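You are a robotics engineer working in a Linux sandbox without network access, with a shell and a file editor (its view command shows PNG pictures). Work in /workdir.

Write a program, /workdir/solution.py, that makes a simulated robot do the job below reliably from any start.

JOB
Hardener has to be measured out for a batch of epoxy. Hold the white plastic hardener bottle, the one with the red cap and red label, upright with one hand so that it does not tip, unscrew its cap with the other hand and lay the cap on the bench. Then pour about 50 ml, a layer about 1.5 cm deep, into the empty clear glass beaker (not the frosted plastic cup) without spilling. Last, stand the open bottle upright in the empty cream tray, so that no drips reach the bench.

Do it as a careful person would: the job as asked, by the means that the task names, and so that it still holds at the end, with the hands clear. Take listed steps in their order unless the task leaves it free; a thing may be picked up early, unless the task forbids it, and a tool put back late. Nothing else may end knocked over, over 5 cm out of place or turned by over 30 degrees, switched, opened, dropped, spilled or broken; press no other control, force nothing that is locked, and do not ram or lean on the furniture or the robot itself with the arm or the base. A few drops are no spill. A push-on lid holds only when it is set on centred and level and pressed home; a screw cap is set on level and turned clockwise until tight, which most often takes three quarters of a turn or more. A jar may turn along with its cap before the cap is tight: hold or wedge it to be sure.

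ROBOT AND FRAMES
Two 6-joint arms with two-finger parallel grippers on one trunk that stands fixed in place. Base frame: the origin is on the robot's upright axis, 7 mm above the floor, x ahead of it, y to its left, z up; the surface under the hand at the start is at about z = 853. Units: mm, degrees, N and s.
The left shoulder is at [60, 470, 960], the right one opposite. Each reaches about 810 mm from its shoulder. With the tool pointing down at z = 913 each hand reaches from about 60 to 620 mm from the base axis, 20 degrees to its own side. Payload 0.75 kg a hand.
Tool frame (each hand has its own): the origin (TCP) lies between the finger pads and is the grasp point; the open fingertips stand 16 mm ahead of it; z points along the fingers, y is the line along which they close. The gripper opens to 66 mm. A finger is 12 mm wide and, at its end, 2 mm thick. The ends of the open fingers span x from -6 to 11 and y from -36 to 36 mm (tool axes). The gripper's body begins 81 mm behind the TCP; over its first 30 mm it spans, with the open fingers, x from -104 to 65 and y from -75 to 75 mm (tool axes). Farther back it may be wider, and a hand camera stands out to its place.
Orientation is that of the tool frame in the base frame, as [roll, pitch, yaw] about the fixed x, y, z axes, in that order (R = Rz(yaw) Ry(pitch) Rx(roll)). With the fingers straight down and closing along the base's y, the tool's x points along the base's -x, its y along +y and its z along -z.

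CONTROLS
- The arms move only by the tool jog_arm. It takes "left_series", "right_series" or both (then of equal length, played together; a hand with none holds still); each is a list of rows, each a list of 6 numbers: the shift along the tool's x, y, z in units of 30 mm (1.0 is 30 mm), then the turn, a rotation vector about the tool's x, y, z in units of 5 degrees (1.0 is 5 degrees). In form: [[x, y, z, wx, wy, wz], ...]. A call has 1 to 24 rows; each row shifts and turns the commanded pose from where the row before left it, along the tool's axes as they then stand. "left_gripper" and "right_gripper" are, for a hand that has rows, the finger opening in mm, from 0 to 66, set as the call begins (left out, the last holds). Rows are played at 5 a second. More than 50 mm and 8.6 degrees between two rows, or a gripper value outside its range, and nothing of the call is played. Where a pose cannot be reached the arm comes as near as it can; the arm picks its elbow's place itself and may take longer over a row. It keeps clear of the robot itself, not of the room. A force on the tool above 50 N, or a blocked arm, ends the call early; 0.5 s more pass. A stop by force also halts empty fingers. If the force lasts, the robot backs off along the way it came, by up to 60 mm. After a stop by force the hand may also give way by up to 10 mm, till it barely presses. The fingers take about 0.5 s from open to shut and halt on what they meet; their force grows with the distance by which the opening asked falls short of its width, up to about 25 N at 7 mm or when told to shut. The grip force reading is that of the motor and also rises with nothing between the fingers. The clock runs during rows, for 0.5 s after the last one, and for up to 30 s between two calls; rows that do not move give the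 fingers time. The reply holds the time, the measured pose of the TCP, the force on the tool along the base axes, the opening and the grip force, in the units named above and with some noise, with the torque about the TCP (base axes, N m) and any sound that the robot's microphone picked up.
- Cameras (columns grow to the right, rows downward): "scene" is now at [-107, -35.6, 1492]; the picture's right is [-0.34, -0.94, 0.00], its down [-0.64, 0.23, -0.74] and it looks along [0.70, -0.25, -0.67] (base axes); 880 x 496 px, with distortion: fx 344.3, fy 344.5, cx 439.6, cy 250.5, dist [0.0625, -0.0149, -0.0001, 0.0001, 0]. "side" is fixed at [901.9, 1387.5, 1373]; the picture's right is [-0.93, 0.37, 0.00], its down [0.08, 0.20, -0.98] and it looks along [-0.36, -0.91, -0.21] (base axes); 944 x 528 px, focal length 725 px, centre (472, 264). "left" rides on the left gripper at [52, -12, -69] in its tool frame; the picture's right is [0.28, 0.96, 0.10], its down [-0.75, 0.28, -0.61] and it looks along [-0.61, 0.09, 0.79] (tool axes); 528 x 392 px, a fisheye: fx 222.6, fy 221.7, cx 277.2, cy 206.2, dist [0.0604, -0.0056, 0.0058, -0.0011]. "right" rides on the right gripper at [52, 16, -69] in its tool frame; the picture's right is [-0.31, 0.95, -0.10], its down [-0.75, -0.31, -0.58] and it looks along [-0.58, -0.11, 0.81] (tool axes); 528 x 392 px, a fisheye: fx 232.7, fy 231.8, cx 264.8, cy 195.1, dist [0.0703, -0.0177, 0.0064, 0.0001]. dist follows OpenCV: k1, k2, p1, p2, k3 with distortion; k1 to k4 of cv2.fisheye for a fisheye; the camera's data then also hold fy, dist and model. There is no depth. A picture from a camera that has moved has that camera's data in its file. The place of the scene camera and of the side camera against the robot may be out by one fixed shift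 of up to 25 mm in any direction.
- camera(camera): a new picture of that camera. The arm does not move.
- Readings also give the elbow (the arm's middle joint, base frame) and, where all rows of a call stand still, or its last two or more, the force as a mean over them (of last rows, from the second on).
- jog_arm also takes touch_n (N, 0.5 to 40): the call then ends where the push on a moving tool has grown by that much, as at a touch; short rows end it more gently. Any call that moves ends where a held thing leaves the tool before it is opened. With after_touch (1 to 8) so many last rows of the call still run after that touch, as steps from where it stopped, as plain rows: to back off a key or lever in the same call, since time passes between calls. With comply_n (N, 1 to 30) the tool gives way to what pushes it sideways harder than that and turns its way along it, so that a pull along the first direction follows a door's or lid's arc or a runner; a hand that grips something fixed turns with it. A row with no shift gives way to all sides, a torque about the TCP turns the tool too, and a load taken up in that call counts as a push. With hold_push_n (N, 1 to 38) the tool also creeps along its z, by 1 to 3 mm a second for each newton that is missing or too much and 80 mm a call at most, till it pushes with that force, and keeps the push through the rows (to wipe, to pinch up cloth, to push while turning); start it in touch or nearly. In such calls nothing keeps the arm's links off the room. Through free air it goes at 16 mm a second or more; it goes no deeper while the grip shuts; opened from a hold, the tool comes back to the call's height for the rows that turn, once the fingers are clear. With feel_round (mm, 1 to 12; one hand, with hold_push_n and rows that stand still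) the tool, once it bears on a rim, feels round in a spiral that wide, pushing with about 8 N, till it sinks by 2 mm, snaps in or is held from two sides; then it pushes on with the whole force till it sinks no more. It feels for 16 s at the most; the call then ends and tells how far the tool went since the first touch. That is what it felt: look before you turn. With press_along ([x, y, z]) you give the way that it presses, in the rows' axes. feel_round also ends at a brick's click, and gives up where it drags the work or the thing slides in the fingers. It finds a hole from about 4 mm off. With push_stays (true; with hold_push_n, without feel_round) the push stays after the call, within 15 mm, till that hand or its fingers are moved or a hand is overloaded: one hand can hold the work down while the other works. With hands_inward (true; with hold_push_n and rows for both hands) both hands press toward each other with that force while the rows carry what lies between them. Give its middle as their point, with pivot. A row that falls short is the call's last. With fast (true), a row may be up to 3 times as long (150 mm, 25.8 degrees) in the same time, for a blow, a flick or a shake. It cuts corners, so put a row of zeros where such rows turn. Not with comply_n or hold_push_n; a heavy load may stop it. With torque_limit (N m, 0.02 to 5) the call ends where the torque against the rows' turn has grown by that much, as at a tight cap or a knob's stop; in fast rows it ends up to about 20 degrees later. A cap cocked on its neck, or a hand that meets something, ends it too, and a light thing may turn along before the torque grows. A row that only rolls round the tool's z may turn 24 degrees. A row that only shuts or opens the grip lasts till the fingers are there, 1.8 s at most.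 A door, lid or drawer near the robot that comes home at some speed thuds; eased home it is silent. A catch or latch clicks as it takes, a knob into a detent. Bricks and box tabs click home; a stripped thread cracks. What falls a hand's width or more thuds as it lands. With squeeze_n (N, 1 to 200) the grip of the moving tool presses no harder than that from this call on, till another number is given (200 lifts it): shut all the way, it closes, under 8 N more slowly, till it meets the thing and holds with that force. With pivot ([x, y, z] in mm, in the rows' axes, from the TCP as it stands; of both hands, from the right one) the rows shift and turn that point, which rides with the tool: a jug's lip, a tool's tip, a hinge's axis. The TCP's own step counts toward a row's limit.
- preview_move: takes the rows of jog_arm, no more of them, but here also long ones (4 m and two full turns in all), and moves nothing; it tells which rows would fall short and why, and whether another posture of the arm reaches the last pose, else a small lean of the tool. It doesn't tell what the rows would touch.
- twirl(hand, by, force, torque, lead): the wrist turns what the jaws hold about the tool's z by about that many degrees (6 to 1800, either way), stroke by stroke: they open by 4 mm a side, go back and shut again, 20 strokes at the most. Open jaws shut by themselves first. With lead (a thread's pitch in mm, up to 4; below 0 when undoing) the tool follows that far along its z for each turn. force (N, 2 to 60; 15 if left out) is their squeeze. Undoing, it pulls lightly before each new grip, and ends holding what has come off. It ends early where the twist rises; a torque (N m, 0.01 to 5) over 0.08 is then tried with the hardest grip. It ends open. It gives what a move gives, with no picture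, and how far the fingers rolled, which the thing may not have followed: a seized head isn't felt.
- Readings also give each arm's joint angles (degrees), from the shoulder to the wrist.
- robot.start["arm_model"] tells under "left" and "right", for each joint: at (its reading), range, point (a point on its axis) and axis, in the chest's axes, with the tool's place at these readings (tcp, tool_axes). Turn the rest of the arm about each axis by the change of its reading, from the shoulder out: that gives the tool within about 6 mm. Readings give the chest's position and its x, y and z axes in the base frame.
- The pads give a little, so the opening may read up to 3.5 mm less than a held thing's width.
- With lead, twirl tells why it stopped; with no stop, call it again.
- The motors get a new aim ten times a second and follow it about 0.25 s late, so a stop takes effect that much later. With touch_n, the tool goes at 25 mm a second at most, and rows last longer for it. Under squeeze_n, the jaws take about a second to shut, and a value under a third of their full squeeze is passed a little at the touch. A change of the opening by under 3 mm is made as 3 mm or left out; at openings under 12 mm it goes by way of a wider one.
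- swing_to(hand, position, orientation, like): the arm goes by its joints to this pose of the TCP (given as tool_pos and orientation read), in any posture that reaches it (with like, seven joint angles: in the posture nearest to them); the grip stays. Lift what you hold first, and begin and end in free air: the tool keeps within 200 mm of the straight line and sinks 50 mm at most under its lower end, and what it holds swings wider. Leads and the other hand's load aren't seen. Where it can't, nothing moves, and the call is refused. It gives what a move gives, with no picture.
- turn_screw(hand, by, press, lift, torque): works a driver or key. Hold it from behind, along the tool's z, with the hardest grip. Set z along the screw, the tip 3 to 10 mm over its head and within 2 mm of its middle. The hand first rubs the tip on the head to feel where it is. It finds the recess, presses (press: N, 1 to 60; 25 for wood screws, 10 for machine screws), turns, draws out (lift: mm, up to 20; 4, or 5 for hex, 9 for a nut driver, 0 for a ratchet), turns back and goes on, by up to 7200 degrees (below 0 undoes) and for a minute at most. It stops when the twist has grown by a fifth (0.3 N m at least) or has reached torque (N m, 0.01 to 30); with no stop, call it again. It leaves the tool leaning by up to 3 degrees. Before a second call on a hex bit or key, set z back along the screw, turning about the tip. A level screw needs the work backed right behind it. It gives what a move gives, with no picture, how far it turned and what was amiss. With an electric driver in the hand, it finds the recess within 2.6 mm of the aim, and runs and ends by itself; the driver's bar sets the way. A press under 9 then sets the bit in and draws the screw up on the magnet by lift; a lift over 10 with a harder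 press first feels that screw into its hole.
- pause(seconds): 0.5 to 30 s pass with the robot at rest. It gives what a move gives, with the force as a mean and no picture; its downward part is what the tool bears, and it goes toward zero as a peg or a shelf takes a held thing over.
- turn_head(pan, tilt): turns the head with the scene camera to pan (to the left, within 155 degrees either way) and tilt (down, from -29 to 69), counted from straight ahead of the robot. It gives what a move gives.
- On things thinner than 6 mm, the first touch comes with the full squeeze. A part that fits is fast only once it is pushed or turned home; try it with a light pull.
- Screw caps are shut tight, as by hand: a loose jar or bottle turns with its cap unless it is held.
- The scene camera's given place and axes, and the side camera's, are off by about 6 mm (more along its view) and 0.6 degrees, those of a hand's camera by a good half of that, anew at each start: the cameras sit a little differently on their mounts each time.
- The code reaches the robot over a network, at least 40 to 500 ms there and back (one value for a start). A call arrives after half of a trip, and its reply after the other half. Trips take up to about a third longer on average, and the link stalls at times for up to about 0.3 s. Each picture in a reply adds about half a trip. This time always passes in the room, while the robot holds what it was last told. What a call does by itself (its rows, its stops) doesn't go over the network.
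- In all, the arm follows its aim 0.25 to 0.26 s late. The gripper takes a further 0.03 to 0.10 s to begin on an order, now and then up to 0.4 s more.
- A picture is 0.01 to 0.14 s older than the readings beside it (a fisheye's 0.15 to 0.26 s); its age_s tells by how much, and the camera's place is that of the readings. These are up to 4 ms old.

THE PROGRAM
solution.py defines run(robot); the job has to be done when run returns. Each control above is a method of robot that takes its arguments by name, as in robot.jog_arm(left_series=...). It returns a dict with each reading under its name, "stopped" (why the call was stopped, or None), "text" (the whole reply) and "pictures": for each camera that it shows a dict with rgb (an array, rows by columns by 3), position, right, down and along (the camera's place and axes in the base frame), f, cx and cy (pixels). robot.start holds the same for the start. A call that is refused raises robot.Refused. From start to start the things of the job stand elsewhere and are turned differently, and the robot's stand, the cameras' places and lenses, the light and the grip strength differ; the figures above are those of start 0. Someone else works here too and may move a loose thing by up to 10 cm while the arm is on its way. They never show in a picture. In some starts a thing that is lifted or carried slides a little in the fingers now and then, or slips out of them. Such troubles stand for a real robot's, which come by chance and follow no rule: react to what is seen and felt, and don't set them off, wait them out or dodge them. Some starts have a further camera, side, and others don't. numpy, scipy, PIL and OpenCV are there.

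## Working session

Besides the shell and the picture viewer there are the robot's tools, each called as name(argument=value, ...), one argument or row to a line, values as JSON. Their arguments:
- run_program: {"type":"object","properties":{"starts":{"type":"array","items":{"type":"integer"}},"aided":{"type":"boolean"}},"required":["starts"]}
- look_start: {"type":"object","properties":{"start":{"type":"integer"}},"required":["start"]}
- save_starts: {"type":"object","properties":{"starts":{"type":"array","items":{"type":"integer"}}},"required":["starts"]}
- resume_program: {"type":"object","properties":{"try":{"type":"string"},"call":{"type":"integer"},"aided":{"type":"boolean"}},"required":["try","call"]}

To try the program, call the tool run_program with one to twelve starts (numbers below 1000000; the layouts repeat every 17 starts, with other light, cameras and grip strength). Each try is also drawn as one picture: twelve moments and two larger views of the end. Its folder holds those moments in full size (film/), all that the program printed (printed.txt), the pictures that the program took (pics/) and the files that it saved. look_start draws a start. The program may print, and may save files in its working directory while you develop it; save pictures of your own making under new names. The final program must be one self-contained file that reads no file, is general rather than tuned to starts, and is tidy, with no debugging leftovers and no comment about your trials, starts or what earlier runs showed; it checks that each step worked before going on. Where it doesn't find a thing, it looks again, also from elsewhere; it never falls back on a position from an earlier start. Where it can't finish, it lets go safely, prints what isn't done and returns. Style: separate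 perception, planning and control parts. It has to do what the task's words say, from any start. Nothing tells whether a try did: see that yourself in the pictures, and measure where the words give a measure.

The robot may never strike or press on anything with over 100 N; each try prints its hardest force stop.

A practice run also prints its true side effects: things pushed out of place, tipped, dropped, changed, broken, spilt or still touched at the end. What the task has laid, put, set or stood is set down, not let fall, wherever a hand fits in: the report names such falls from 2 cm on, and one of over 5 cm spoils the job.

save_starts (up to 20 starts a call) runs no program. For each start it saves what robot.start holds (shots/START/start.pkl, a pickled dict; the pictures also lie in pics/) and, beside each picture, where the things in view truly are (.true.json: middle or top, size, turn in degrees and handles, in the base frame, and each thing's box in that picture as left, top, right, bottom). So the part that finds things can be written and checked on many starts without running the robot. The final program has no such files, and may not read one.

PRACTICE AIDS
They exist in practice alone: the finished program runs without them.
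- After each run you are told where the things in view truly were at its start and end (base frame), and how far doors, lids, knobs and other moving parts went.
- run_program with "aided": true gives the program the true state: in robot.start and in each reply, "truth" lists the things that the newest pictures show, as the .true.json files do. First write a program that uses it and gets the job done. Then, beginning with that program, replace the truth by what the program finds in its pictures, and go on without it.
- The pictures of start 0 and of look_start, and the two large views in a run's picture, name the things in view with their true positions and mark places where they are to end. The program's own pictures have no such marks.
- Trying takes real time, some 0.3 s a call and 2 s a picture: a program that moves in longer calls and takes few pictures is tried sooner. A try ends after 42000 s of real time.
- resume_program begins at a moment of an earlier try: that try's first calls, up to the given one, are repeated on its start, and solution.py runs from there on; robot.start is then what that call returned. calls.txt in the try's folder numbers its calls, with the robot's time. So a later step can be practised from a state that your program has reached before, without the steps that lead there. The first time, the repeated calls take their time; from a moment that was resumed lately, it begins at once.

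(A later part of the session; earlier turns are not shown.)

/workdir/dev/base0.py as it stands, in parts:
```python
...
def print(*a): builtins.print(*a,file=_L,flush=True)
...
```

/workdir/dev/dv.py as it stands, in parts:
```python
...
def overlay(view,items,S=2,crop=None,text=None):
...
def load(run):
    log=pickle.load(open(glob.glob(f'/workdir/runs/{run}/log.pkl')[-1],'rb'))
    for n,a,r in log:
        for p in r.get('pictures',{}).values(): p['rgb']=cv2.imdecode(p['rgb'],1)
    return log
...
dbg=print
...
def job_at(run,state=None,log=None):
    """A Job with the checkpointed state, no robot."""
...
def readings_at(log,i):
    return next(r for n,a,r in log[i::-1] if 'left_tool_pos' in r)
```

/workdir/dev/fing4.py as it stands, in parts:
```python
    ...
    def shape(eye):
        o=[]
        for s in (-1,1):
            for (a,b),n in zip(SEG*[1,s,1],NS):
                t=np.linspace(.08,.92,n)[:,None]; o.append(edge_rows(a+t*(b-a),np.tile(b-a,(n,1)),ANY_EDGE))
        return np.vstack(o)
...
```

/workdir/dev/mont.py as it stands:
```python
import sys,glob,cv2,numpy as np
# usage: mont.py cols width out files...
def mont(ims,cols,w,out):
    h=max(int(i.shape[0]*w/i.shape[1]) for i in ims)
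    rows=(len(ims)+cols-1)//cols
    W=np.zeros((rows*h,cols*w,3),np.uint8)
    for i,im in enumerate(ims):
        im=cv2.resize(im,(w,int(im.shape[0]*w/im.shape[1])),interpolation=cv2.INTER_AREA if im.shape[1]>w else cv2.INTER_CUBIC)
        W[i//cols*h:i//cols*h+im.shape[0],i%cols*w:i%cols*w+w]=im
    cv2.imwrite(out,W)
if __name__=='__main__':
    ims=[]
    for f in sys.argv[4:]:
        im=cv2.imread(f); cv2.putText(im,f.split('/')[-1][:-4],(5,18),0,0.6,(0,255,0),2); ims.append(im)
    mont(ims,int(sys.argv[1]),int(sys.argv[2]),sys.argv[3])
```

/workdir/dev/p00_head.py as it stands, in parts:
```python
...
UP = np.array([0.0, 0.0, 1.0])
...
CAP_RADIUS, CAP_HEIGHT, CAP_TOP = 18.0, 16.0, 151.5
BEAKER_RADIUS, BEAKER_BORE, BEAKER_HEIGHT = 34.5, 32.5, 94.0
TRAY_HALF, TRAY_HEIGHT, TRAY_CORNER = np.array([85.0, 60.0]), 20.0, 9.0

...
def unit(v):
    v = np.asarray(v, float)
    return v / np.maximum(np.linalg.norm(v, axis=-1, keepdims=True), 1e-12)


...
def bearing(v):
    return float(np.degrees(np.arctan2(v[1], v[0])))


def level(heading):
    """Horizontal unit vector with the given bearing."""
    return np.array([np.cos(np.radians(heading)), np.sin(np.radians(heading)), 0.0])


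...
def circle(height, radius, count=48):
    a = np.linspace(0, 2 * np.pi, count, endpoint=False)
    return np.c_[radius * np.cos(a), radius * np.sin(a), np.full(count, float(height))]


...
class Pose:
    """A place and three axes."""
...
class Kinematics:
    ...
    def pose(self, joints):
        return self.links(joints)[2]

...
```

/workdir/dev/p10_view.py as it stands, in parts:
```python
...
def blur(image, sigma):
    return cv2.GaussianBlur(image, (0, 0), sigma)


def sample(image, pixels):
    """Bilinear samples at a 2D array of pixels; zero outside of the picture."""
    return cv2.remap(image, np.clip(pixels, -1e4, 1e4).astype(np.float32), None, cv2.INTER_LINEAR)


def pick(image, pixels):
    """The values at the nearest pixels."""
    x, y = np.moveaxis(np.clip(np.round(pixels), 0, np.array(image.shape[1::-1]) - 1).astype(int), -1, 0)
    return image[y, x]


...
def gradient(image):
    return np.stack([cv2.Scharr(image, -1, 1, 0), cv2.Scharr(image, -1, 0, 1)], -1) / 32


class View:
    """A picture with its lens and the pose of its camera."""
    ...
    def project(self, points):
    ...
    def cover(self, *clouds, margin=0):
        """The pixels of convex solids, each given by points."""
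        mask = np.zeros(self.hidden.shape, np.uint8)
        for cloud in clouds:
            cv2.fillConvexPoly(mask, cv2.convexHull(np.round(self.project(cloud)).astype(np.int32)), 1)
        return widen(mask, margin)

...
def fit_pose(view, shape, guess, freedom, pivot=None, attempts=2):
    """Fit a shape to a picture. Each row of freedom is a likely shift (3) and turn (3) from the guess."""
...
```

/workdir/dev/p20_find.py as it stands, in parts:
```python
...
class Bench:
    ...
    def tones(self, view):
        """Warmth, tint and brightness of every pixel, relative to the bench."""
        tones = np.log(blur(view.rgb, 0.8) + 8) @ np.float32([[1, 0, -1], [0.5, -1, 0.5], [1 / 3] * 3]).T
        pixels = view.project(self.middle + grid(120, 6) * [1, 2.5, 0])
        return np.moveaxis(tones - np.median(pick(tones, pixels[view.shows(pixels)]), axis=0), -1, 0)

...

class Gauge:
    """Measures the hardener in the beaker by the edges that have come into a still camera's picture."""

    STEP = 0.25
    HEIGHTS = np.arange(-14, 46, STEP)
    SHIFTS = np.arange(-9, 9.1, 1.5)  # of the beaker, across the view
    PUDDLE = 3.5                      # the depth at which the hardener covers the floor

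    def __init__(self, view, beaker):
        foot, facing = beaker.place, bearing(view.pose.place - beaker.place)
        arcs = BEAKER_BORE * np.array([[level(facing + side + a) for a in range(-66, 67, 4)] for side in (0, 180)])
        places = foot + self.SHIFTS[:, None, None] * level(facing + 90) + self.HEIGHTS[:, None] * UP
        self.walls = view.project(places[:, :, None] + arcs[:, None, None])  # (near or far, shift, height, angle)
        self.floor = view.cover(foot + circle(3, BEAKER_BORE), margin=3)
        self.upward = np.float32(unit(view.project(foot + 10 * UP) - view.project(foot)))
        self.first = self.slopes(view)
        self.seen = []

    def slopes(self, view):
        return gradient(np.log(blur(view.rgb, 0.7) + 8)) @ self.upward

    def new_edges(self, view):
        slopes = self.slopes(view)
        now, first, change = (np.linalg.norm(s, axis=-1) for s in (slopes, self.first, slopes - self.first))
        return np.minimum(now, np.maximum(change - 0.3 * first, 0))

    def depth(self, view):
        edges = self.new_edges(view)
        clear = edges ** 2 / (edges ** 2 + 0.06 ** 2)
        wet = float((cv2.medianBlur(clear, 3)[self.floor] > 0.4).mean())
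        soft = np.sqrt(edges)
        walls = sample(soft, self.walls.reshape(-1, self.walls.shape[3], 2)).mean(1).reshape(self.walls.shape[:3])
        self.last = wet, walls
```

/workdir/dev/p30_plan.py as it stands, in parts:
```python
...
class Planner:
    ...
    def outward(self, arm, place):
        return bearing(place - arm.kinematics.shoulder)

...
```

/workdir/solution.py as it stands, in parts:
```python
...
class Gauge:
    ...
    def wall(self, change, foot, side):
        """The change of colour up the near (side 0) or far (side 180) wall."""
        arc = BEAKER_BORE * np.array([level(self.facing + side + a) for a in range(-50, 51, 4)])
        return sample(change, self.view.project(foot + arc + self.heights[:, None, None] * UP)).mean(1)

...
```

View /tmp/a.png

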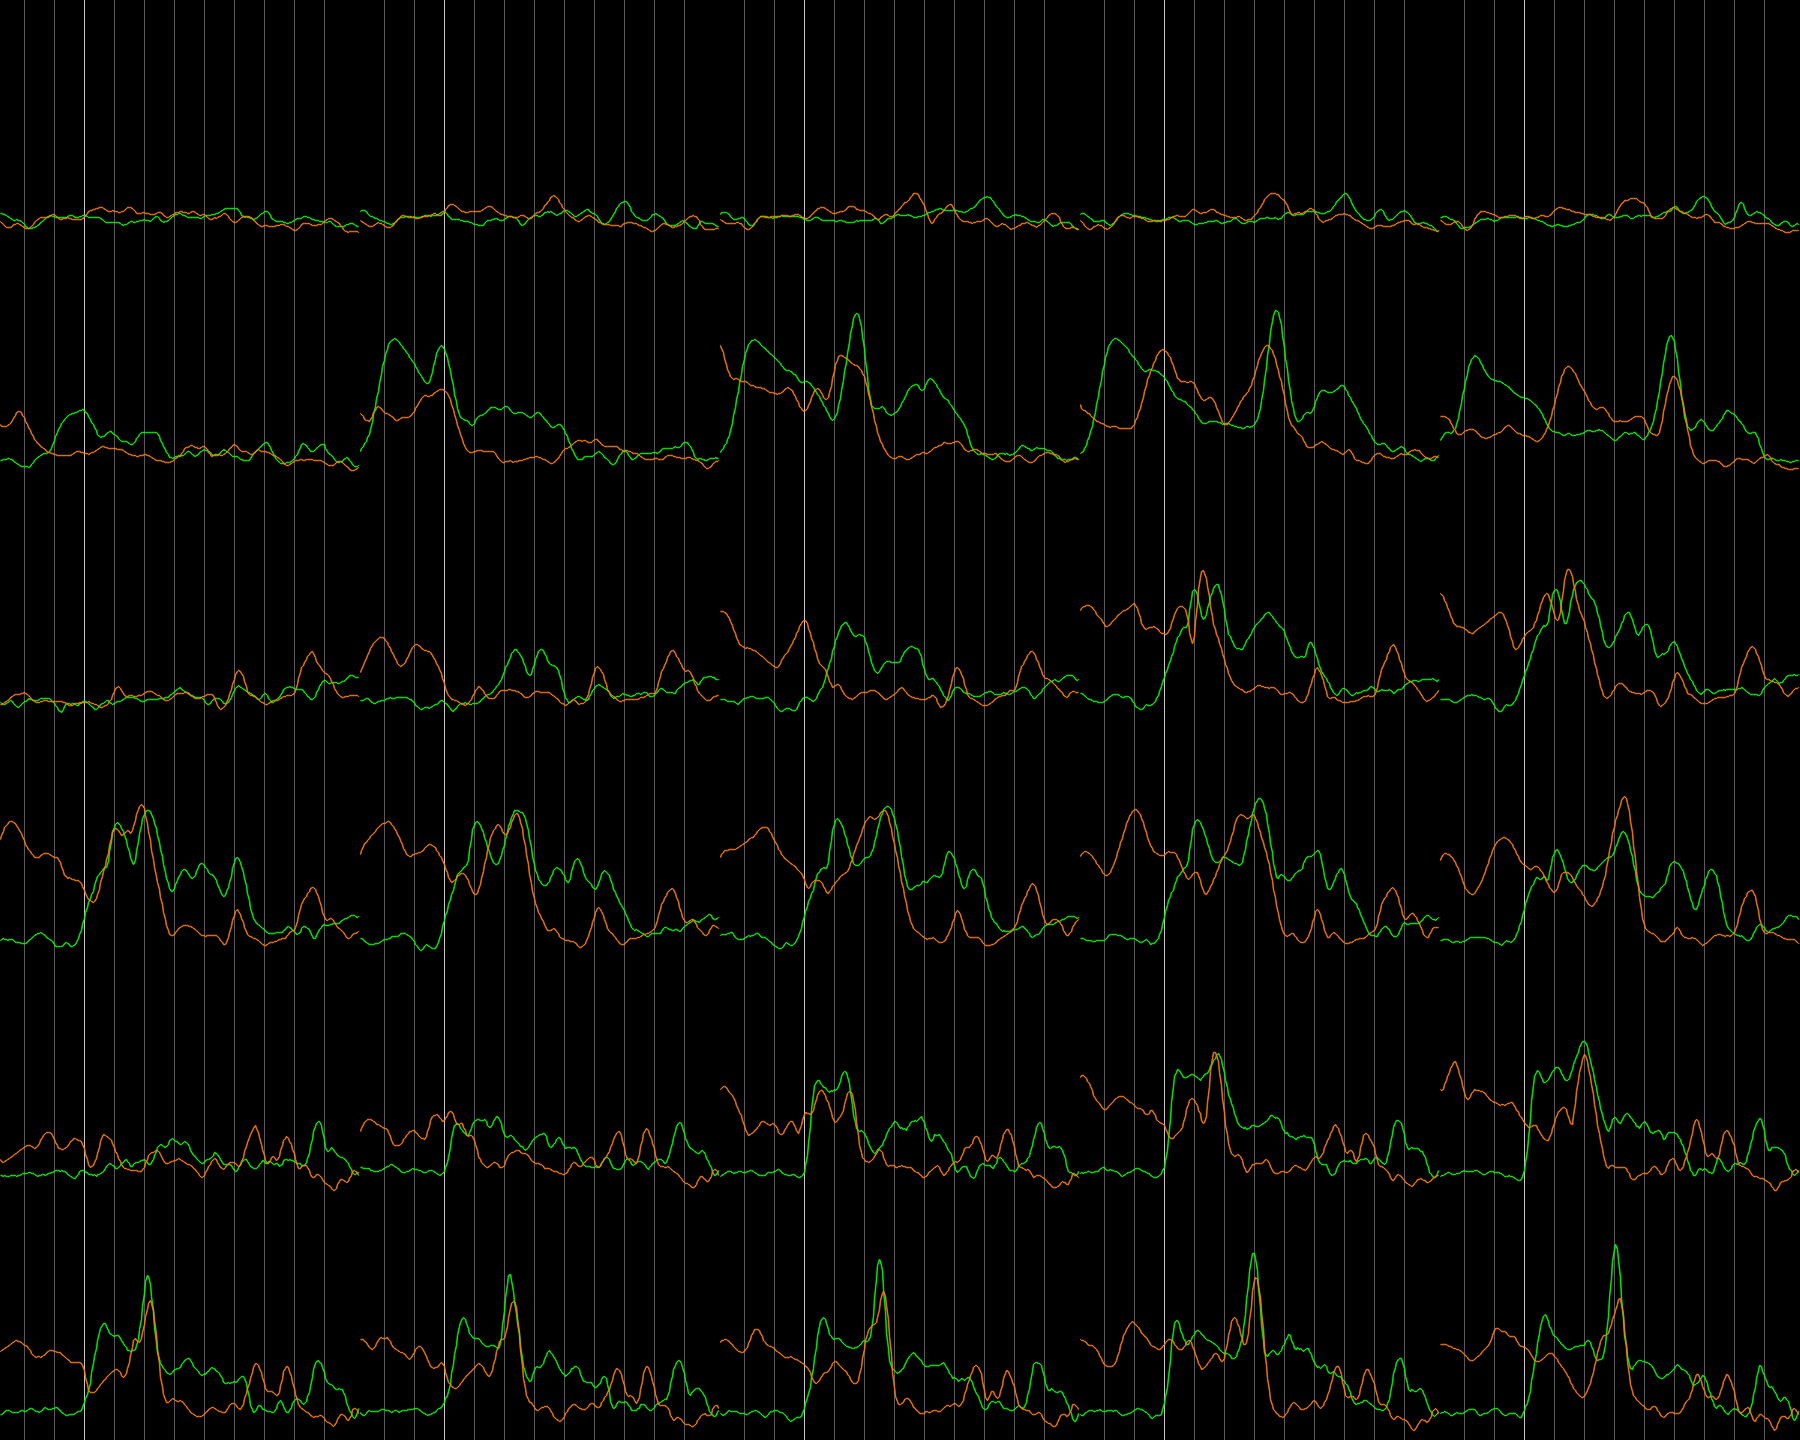

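```bash
cd /workdir/dev; cat > g6.py <<'E'
from dv import *
ims=[]
for f,sh in zip(sorted(glob.glob('/tmp/gauge_*.pkl')),(0,-3,0)):
    D=pickle.load(open(f,'rb')); V=[View(p,Pose(*D['corr'])) for p in D['pics']]; foot=D['beaker']+(-12*UP if '007' in f else 0)
    facing=bearing(V[0].pose.place-foot); foot=foot+sh*level(facing+90)
    X=np.arange(-38,38,0.125); H=np.arange(26,-8,-0.125)
    P=foot+X[:,None]*level(facing+90)+np.sqrt(np.clip(32.5**2-X**2,0,None))[:,None]*level(facing)+H[:,None,None]*UP
    px=V[0].project(P).astype(np.float32)
    for rgb in (np.mean([v.rgb for v in V[:5]],0),V[-5 if '007' not in f else -4].rgb,V[-1].rgb):
        im=np.clip(cv2.remap(rgb,px,None,cv2.INTER_CUBIC)*1.8-70,0,255).astype(np.uint8)[...,::-1].copy()
        for h in range(-5,26,1):
            y=int((26-h)*8); 
            for x in (0,300,590): cv2.line(im,(x,y),(x+(14 if h%5==0 else 5),y),(0,255,0) if h else (0,0,255))
        ims.append(im)
mont(ims,3,608,'/tmp/a.png')
E
python3 g6.py
```

```text
(no output)
```

View /tmp/a.png

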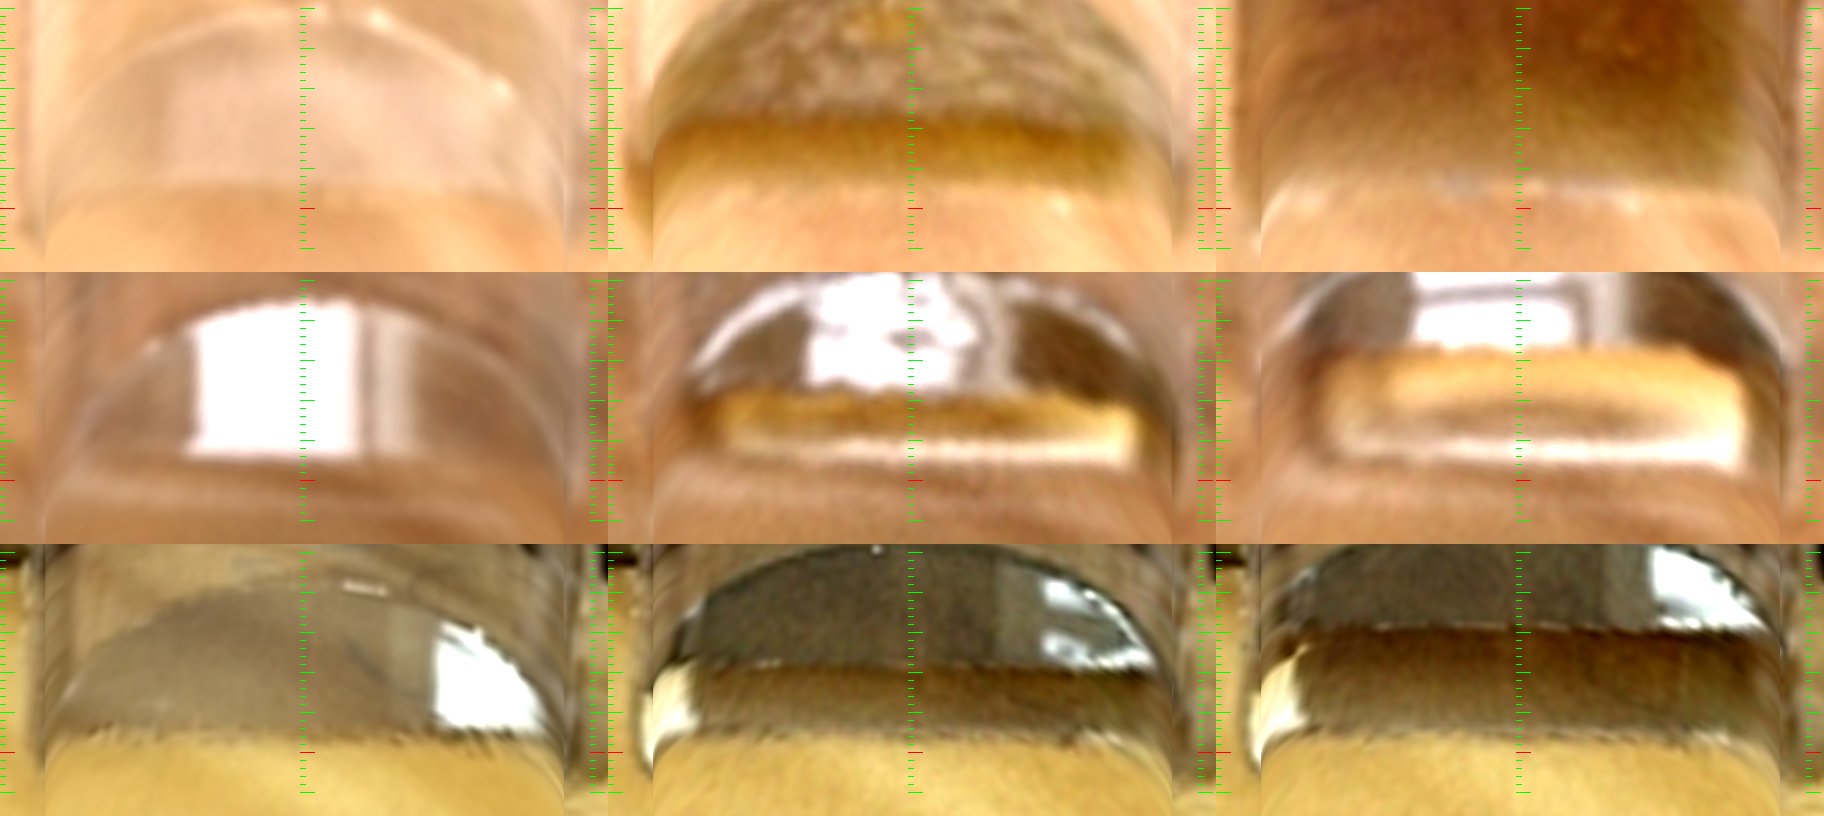

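```bash
cd /workdir/dev; python3 - <<'E'
s=open('p20_find.py').read()
i=s.index('class Gauge:')
s=s[:i]+'''class Gauge:
    """Measures the hardener in the beaker by the edges that come into the picture of a camera that stands still.

    Its colour changes with what it mirrors. Its surface always shows as a new edge on the near and the far wall.
    """

    STEP = 0.25
    HEIGHTS = np.arange(-16, 46, STEP)
    SHIFTS = np.arange(-9, 9.1, 1.5)  # of the beaker, across the view
    PUDDLE = 3.5                      # the depth at which the hardener covers the floor

    def __init__(self, view, foot, depth):
        facing = bearing(view.pose.place - foot)
        arcs = BEAKER_BORE * np.array([[level(facing + side + a) for a in range(-66, 67, 4)] for side in (0, 180)])
        places = foot + self.SHIFTS[:, None, None] * level(facing + 90) + self.HEIGHTS[:, None] * UP
        self.walls = view.project(places[:, :, None] + arcs[:, None, None])
        self.floor = view.cover(foot + circle(BEAKER_FLOOR + depth, BEAKER_BORE), margin=3)
        self.upward = np.float32(unit(view.project(foot + 10 * UP) - view.project(foot)))
        self.first = self.slopes(view)
        self.first_near = self.profiles(np.linalg.norm(self.first, axis=-1))[0]
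        self.before = self.depth = depth
        self.near_sum = np.zeros(self.first_near.shape)
        self.votes = np.zeros(len(self.SHIFTS))

    def slopes(self, view):
        return gradient(np.log(blur(view.rgb, 0.7) + 8)) @ self.upward

    def new_edges(self, view):
        slopes = self.slopes(view)
        now, first, change = (np.linalg.norm(s, axis=-1) for s in (slopes, self.first, slopes - self.first))
        return np.minimum(now, np.maximum(change - 0.3 * first, 0))

    def profiles(self, edges):
        """The clarity of edges on the near and the far wall, by shift and height."""
        rows = sample(np.sqrt(edges), self.walls.reshape(-1, *self.walls.shape[3:])).mean(1)
        return rows.reshape(self.walls.shape[:3])

    def bottom(self, shift):
        """The height of the floor's near edge, which lies about where the new edges begin."""
        near = self.near_sum[shift]
        guess = BEAKER_FLOOR if self.before else self.HEIGHTS[np.argmax(near > 0.45 * near.max())] + 1
        return self.HEIGHTS[np.argmax(self.first_near[shift] * np.exp(-((self.HEIGHTS - guess) / 3.5) ** 2))]

    def read(self, view):
        edges = self.new_edges(view)
        near, far = self.profiles(edges)
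        noise = np.percentile(near[:, self.HEIGHTS < 0], 20)
        near, far = np.maximum(near - noise, 0), np.maximum(far - noise, 0)
        wet = float((cv2.medianBlur(edges, 3)[self.floor] > 0.04 + 2.5 * noise ** 2).mean())
        far = ndimage.maximum_filter1d(far, 7)
        rings = near * np.maximum(far - 0.5 * ndimage.shift(far, (0, -5 / self.STEP), order=0, mode="nearest"), 0)
        rings /= 1 + (np.maximum(self.HEIGHTS - BEAKER_FLOOR - self.depth - 8, 0) / 6) ** 2
        dbg('     gauge wet %.3f ring %.4f noise %.3f' % (wet, rings.max(), noise))
        if self.depth == self.before and wet < 0.04:
            return self.depth
        self.depth = max(self.depth, self.PUDDLE * min(1.0, 2 * wet))
        if rings.max() > 0.02:
            self.votes += rings.max(1)
            self.near_sum += near * rings.max()
            shift = np.argmax(self.votes)
            top, bottom = self.HEIGHTS[np.argmax(rings[shift])], self.bottom(shift)
            dbg('     gauge shift %.1f top %.2f bottom %.2f' % (self.SHIFTS[shift], top, bottom))
            self.depth = max(min(self.depth, self.PUDDLE), float(top - bottom))
        return self.depth
'''
open('p20_find.py','w').write(s)
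s=open('p00_head.py').read()
s=s.replace("BEAKER_RADIUS, BEAKER_BORE, BEAKER_HEIGHT = 34.5, 32.5, 94.0","BEAKER_RADIUS, BEAKER_BORE, BEAKER_HEIGHT, BEAKER_FLOOR = 34.5, 32.5, 94.0, 2.5")
s=s.replace("TRAY_HALF, TRAY_HEIGHT, TRAY_CORNER = np.array([85.0, 60.0]), 20.0, 9.0","TRAY_HALF, TRAY_HEIGHT, TRAY_CORNER, TRAY_FLOOR = np.array([85.0, 60.0]), 20.0, 9.0, 4.0")
open('p00_head.py','w').write(s)
E
cat > g5.py <<'E'
from dv import *
import dv
M=[]; dv.dbg=lambda *a: M.append(a[0].strip()[6:])
for f in sorted(glob.glob('/tmp/gauge_*.pkl')):
    D=pickle.load(open(f,'rb')); V=[View(p,Pose(*D['corr'])) for p in D['pics']]; G=Gauge(V[0],D['beaker'],0.0)
    print(f)
    for v,t,q in list(zip(V,D['t'],D['q6']))[-12:]:
        M.clear(); d=G.read(v); print('  ',t,q,round(d,2),*M)
# bottle volume by tilt
g=np.stack(np.meshgrid(np.arange(-29.5,30),np.arange(-29.5,30),np.arange(2.5,148),indexing='ij'),-1).reshape(-1,3)
r=np.interp(g[:,2],[0,100,105,128,132,148],[28.5,28.5,27.3,15,13,13]); g=g[np.hypot(g[:,0],g[:,1])<r]
print(len(g)/1000,[(t,round(((g-[13,0,148])@[-np.sin(np.radians(t)),0,np.cos(np.radians(t))]<0).sum()/1000)) for t in (40,50,60,65,70,75,80,82,84,86,88,90,92,95,100,105)])
E
python3 g5.py
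```

```text
/tmp/gauge_007.pkl
   150.6 -76.6 0.0 wet 0.000 ring 0.0004 noise 0.040
   152.4 -81.1 0.0 wet 0.000 ring 0.0003 noise 0.043
   154.1 -84.7 0.0 wet 0.000 ring 0.0005 noise 0.042
   155.9 -90.1 0.0 wet 0.000 ring 0.0006 noise 0.046
   157.7 -93.5 0.0 wet 0.000 ring 0.0005 noise 0.046
   159.9 -98.0 0.0 wet 0.000 ring 0.0004 noise 0.044
   161.7 -102.2 0.0 wet 0.000 ring 0.0005 noise 0.041
   163.4 -107.2 0.86 wet 0.123 ring 0.0037 noise 0.044
   165.7 -111.6 9.0 wet 0.120 ring 0.0237 noise 0.119 shift 1.5 top -0.75 bottom -9.75
   167.4 -116.5 18.25 wet 0.285 ring 0.0555 noise 0.119 shift 1.5 top 8.50 bottom -9.75
   169.2 -120.9 28.25 wet 0.178 ring 0.0659 noise 0.112 shift 1.5 top 18.50 bottom -9.75
   173.4 -66.4 33.75 wet 0.030 ring 0.0351 noise 0.113 shift 1.5 top 24.25 bottom -9.50
/tmp/gauge_010_start38.pkl
   180.5 -105.1 0.0 wet 0.000 ring 0.0007 noise 0.038
   181.7 -106.5 0.0 wet 0.004 ring 0.0010 noise 0.036
   182.8 -107.7 0.0 wet 0.001 ring 0.0009 noise 0.036
   184.0 -109.2 1.05 wet 0.150 ring 0.0038 noise 0.037
   185.2 -109.8 2.23 wet 0.319 ring 0.0114 noise 0.040
   186.3 -109.8 5.0 wet 0.561 ring 0.0778 noise 0.043 shift -1.5 top 7.75 bottom 2.75
   187.5 -111.0 5.75 wet 0.562 ring 0.0946 noise 0.044 shift -1.5 top 8.50 bottom 2.75
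   188.6 -111.7 7.5 wet 0.549 ring 0.1094 noise 0.041 shift -1.5 top 10.25 bottom 2.75
   189.8 -111.7 10.25 wet 0.601 ring 0.1008 noise 0.038 shift -1.5 top 12.75 bottom 2.50
   191.0 -112.9 11.75 wet 0.594 ring 0.1051 noise 0.044 shift -1.5 top 14.25 bottom 2.50
   192.2 -113.1 13.25 wet 0.636 ring 0.1096 noise 0.043 shift -1.5 top 15.75 bottom 2.50
   196.5 -89.4 14.0 wet 0.512 ring 0.0972 noise 0.042 shift -1.5 top 16.50 bottom 2.50
/tmp/gauge_010_start44.pkl
   231.8 -133.8 0.0 wet 0.016 ring 0.0029 noise 0.058
   232.9 -134.5 0.0 wet 0.011 ring 0.0018 noise 0.063
   234.0 -136.8 0.79 wet 0.112 ring 0.0043 noise 0.057
   235.2 -137.6 2.25 wet 0.321 ring 0.0174 noise 0.064
   236.3 -138.5 4.25 wet 0.424 ring 0.0514 noise 0.060 shift -3.0 top 6.00 bottom 1.75
   237.4 -138.5 7.0 wet 0.514 ring 0.0963 noise 0.062 shift -1.5 top 9.00 bottom 2.00
   238.6 -138.6 8.75 wet 0.552 ring 0.0985 noise 0.058 shift -1.5 top 10.75 bottom 2.00
   239.7 -138.6 8.0 wet 0.387 ring 0.0910 noise 0.063 shift 0.0 top 10.50 bottom 2.50
   240.8 -139.5 8.25 wet 0.406 ring 0.0940 noise 0.064 shift 0.0 top 10.75 bottom 2.50
   242.1 -139.6 10.0 wet 0.464 ring 0.1119 noise 0.059 shift 0.0 top 12.50 bottom 2.50
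   243.2 -140.7 12.5 wet 0.500 ring 0.1398 noise 0.061 shift 0.0 top 14.75 bottom 2.25
   247.4 -116.7 12.75 wet 0.465 ring 0.1185 noise 0.060 shift 0.0 top 15.25 bottom 2.50
305.072 [(40, 299), (50, 293), (60, 278), (65, 265), (70, 244), (75, 210), (80, 161), (82, 141), (84, 121), (86, 101), (88, 81), (90, 62), (92, 45), (95, 22), (100, 5), (105, 1)]
```

```bash
cd /workdir/dev; sed -i 's/noise = np.percentile(near\[:, self.HEIGHTS < 0\], 20)/noise = np.percentile([near, far], 10)/' p20_find.py; grep -n -A14 "^in tray" ../runs/010_start44/dev.txt | cut -c1-260; grep -A14 "^in tray" ../runs/010_start38/dev.txt | cut -c1-260; cat > v1.py <<'E'
from dv import *
ims=[]
for run,k in (('010_start38',-1),('010_start44',-4)):
    J,log=job_at(run); idx=[i for i,(n,a,r) in enumerate(log) if n=='camera' and a['camera']=='scene']; i=idx[k]
    J.rig.readings=readings_at(log,i); v=View(log[i][2]['pictures']['scene']); B=J.bench
    g=Pose(B.tray.pose.place+4*UP); f=fit_pose(v,B.bottle.shape,g,B.bottle.freedom); print(f.support,f.pose.place-g.place)
    px=v.project(f.pose.outward(B.bottle.core)); print([pick(t,px).mean() for t in B.tones(v)])
    ims+=[overlay(v,[(B.bottle.shape,f.pose),(B.tray.shape,B.tray.pose)],8,10)]
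mont(ims,2,700,'/tmp/a.png')
E
python3 v1.py
```

```text
166:in tray [0. 0. 2.] | T b [456.0, 135.0, 942.0] yaw 177.0 tilt 3 foot 866.0 cap [441.0, -320.0, 871.0] -58.0 0 intray [-0. -2.  5.]
167-  track doubt bottle 0.42 [2.5 1.1] sight 1.0
168-  search bottle [(0.42, [477.0, 144.0, 872.0], False), (0.18, [442.0, 83.0, 872.0], False), (0.11, [424.0, 137.0, 872.0], False), (0.18, [426.0, 81.0, 872.0], False), (0.13, [422.0, 195.0, 872.0], False)]
169-  track beaker 0.68 [0.  0.2 0. ] sight 1.0
170-  track tray 0.8 [ 0.7 -0.   0. ] sight 1.0
171-  track cap 0.86 [-1.5  0.1  0. ] sight 1.0
172-  track doubt bottle 0.43 [2.2 1.5] sight 1.0
173-  search bottle [(0.43, [477.0, 145.0, 872.0], False), (0.22, [439.0, 84.0, 872.0], False), (0.22, [424.0, 84.0, 872.0], False), (0.13, [423.0, 139.0, 872.0], False), (0.15, [437.0, 187.0, 872.0], False)]
174-  track beaker 0.7 [-1.5  1.4  0. ] sight 1.0
175-  track tray 0.81 [-0.  1.  0.] sight 1.0
176-  track cap 0.86 [-3.5  2.3  0. ] sight 1.0
177-  track doubt bottle 0.43 [2.5 0.9] sight 1.0
178-  search bottle [(0.44, [477.0, 143.0, 872.0], False), (0.18, [441.0, 80.0, 872.0], False), (0.18, [424.0, 83.0, 872.0], False), (0.1, [447.0, 195.0, 872.0], False), (0.12, [425.0, 130.0, 872.0], False)]
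179-  track beaker 0.62 [ 0.1 -0.8  0. ] sight 1.0
180-  track tray 0.82 [ 0.  -1.4  0. ] sight 1.0
in tray [0. 0. 2.] | T b [606.0, 149.0, 937.0] yaw -6.0 tilt 1 foot 862.0 cap [370.0, -318.0, 866.0] 129.0 0 intray [0. 0. 5.]
  track doubt bottle 0.52 [3. 1.] sight 1.0
  search bottle [(0.52, [619.0, 147.0, 864.0], True), (0.17, [567.0, 192.0, 864.0], False), (0.2, [564.0, 183.0, 864.0], False), (0.18, [747.0, 173.0, 864.0], False), (0.16, [593.0, 64.0, 864.0], False)]
  track bottle 0.52 [9.9 3.  0. ] sight 1.0
  track beaker 0.67 [ 0.2 -0.1  0. ] sight 1.0
  track tray 0.8 [ 0.4 -0.   0. ] sight 1.0
  track cap 0.92 [ 0.6 -0.1  0. ] sight 1.0
end [  0.7 -10.9   0. ] | T b [607.0, 150.0, 936.0] yaw -5.0 tilt 0 foot 862.0 cap [370.0, -318.0, 866.0] 129.0 0 intray [-0.8  1.2  4. ]
0.5067483816936798 [4.6 1.5 0. ]
[np.float32(-0.27009425), np.float32(0.09930349), np.float32(0.290715)]
0.40773007453296795 [4.  2.1 0. ]
[np.float32(-0.36627945), np.float32(0.08805081), np.float32(0.25713342)]
```

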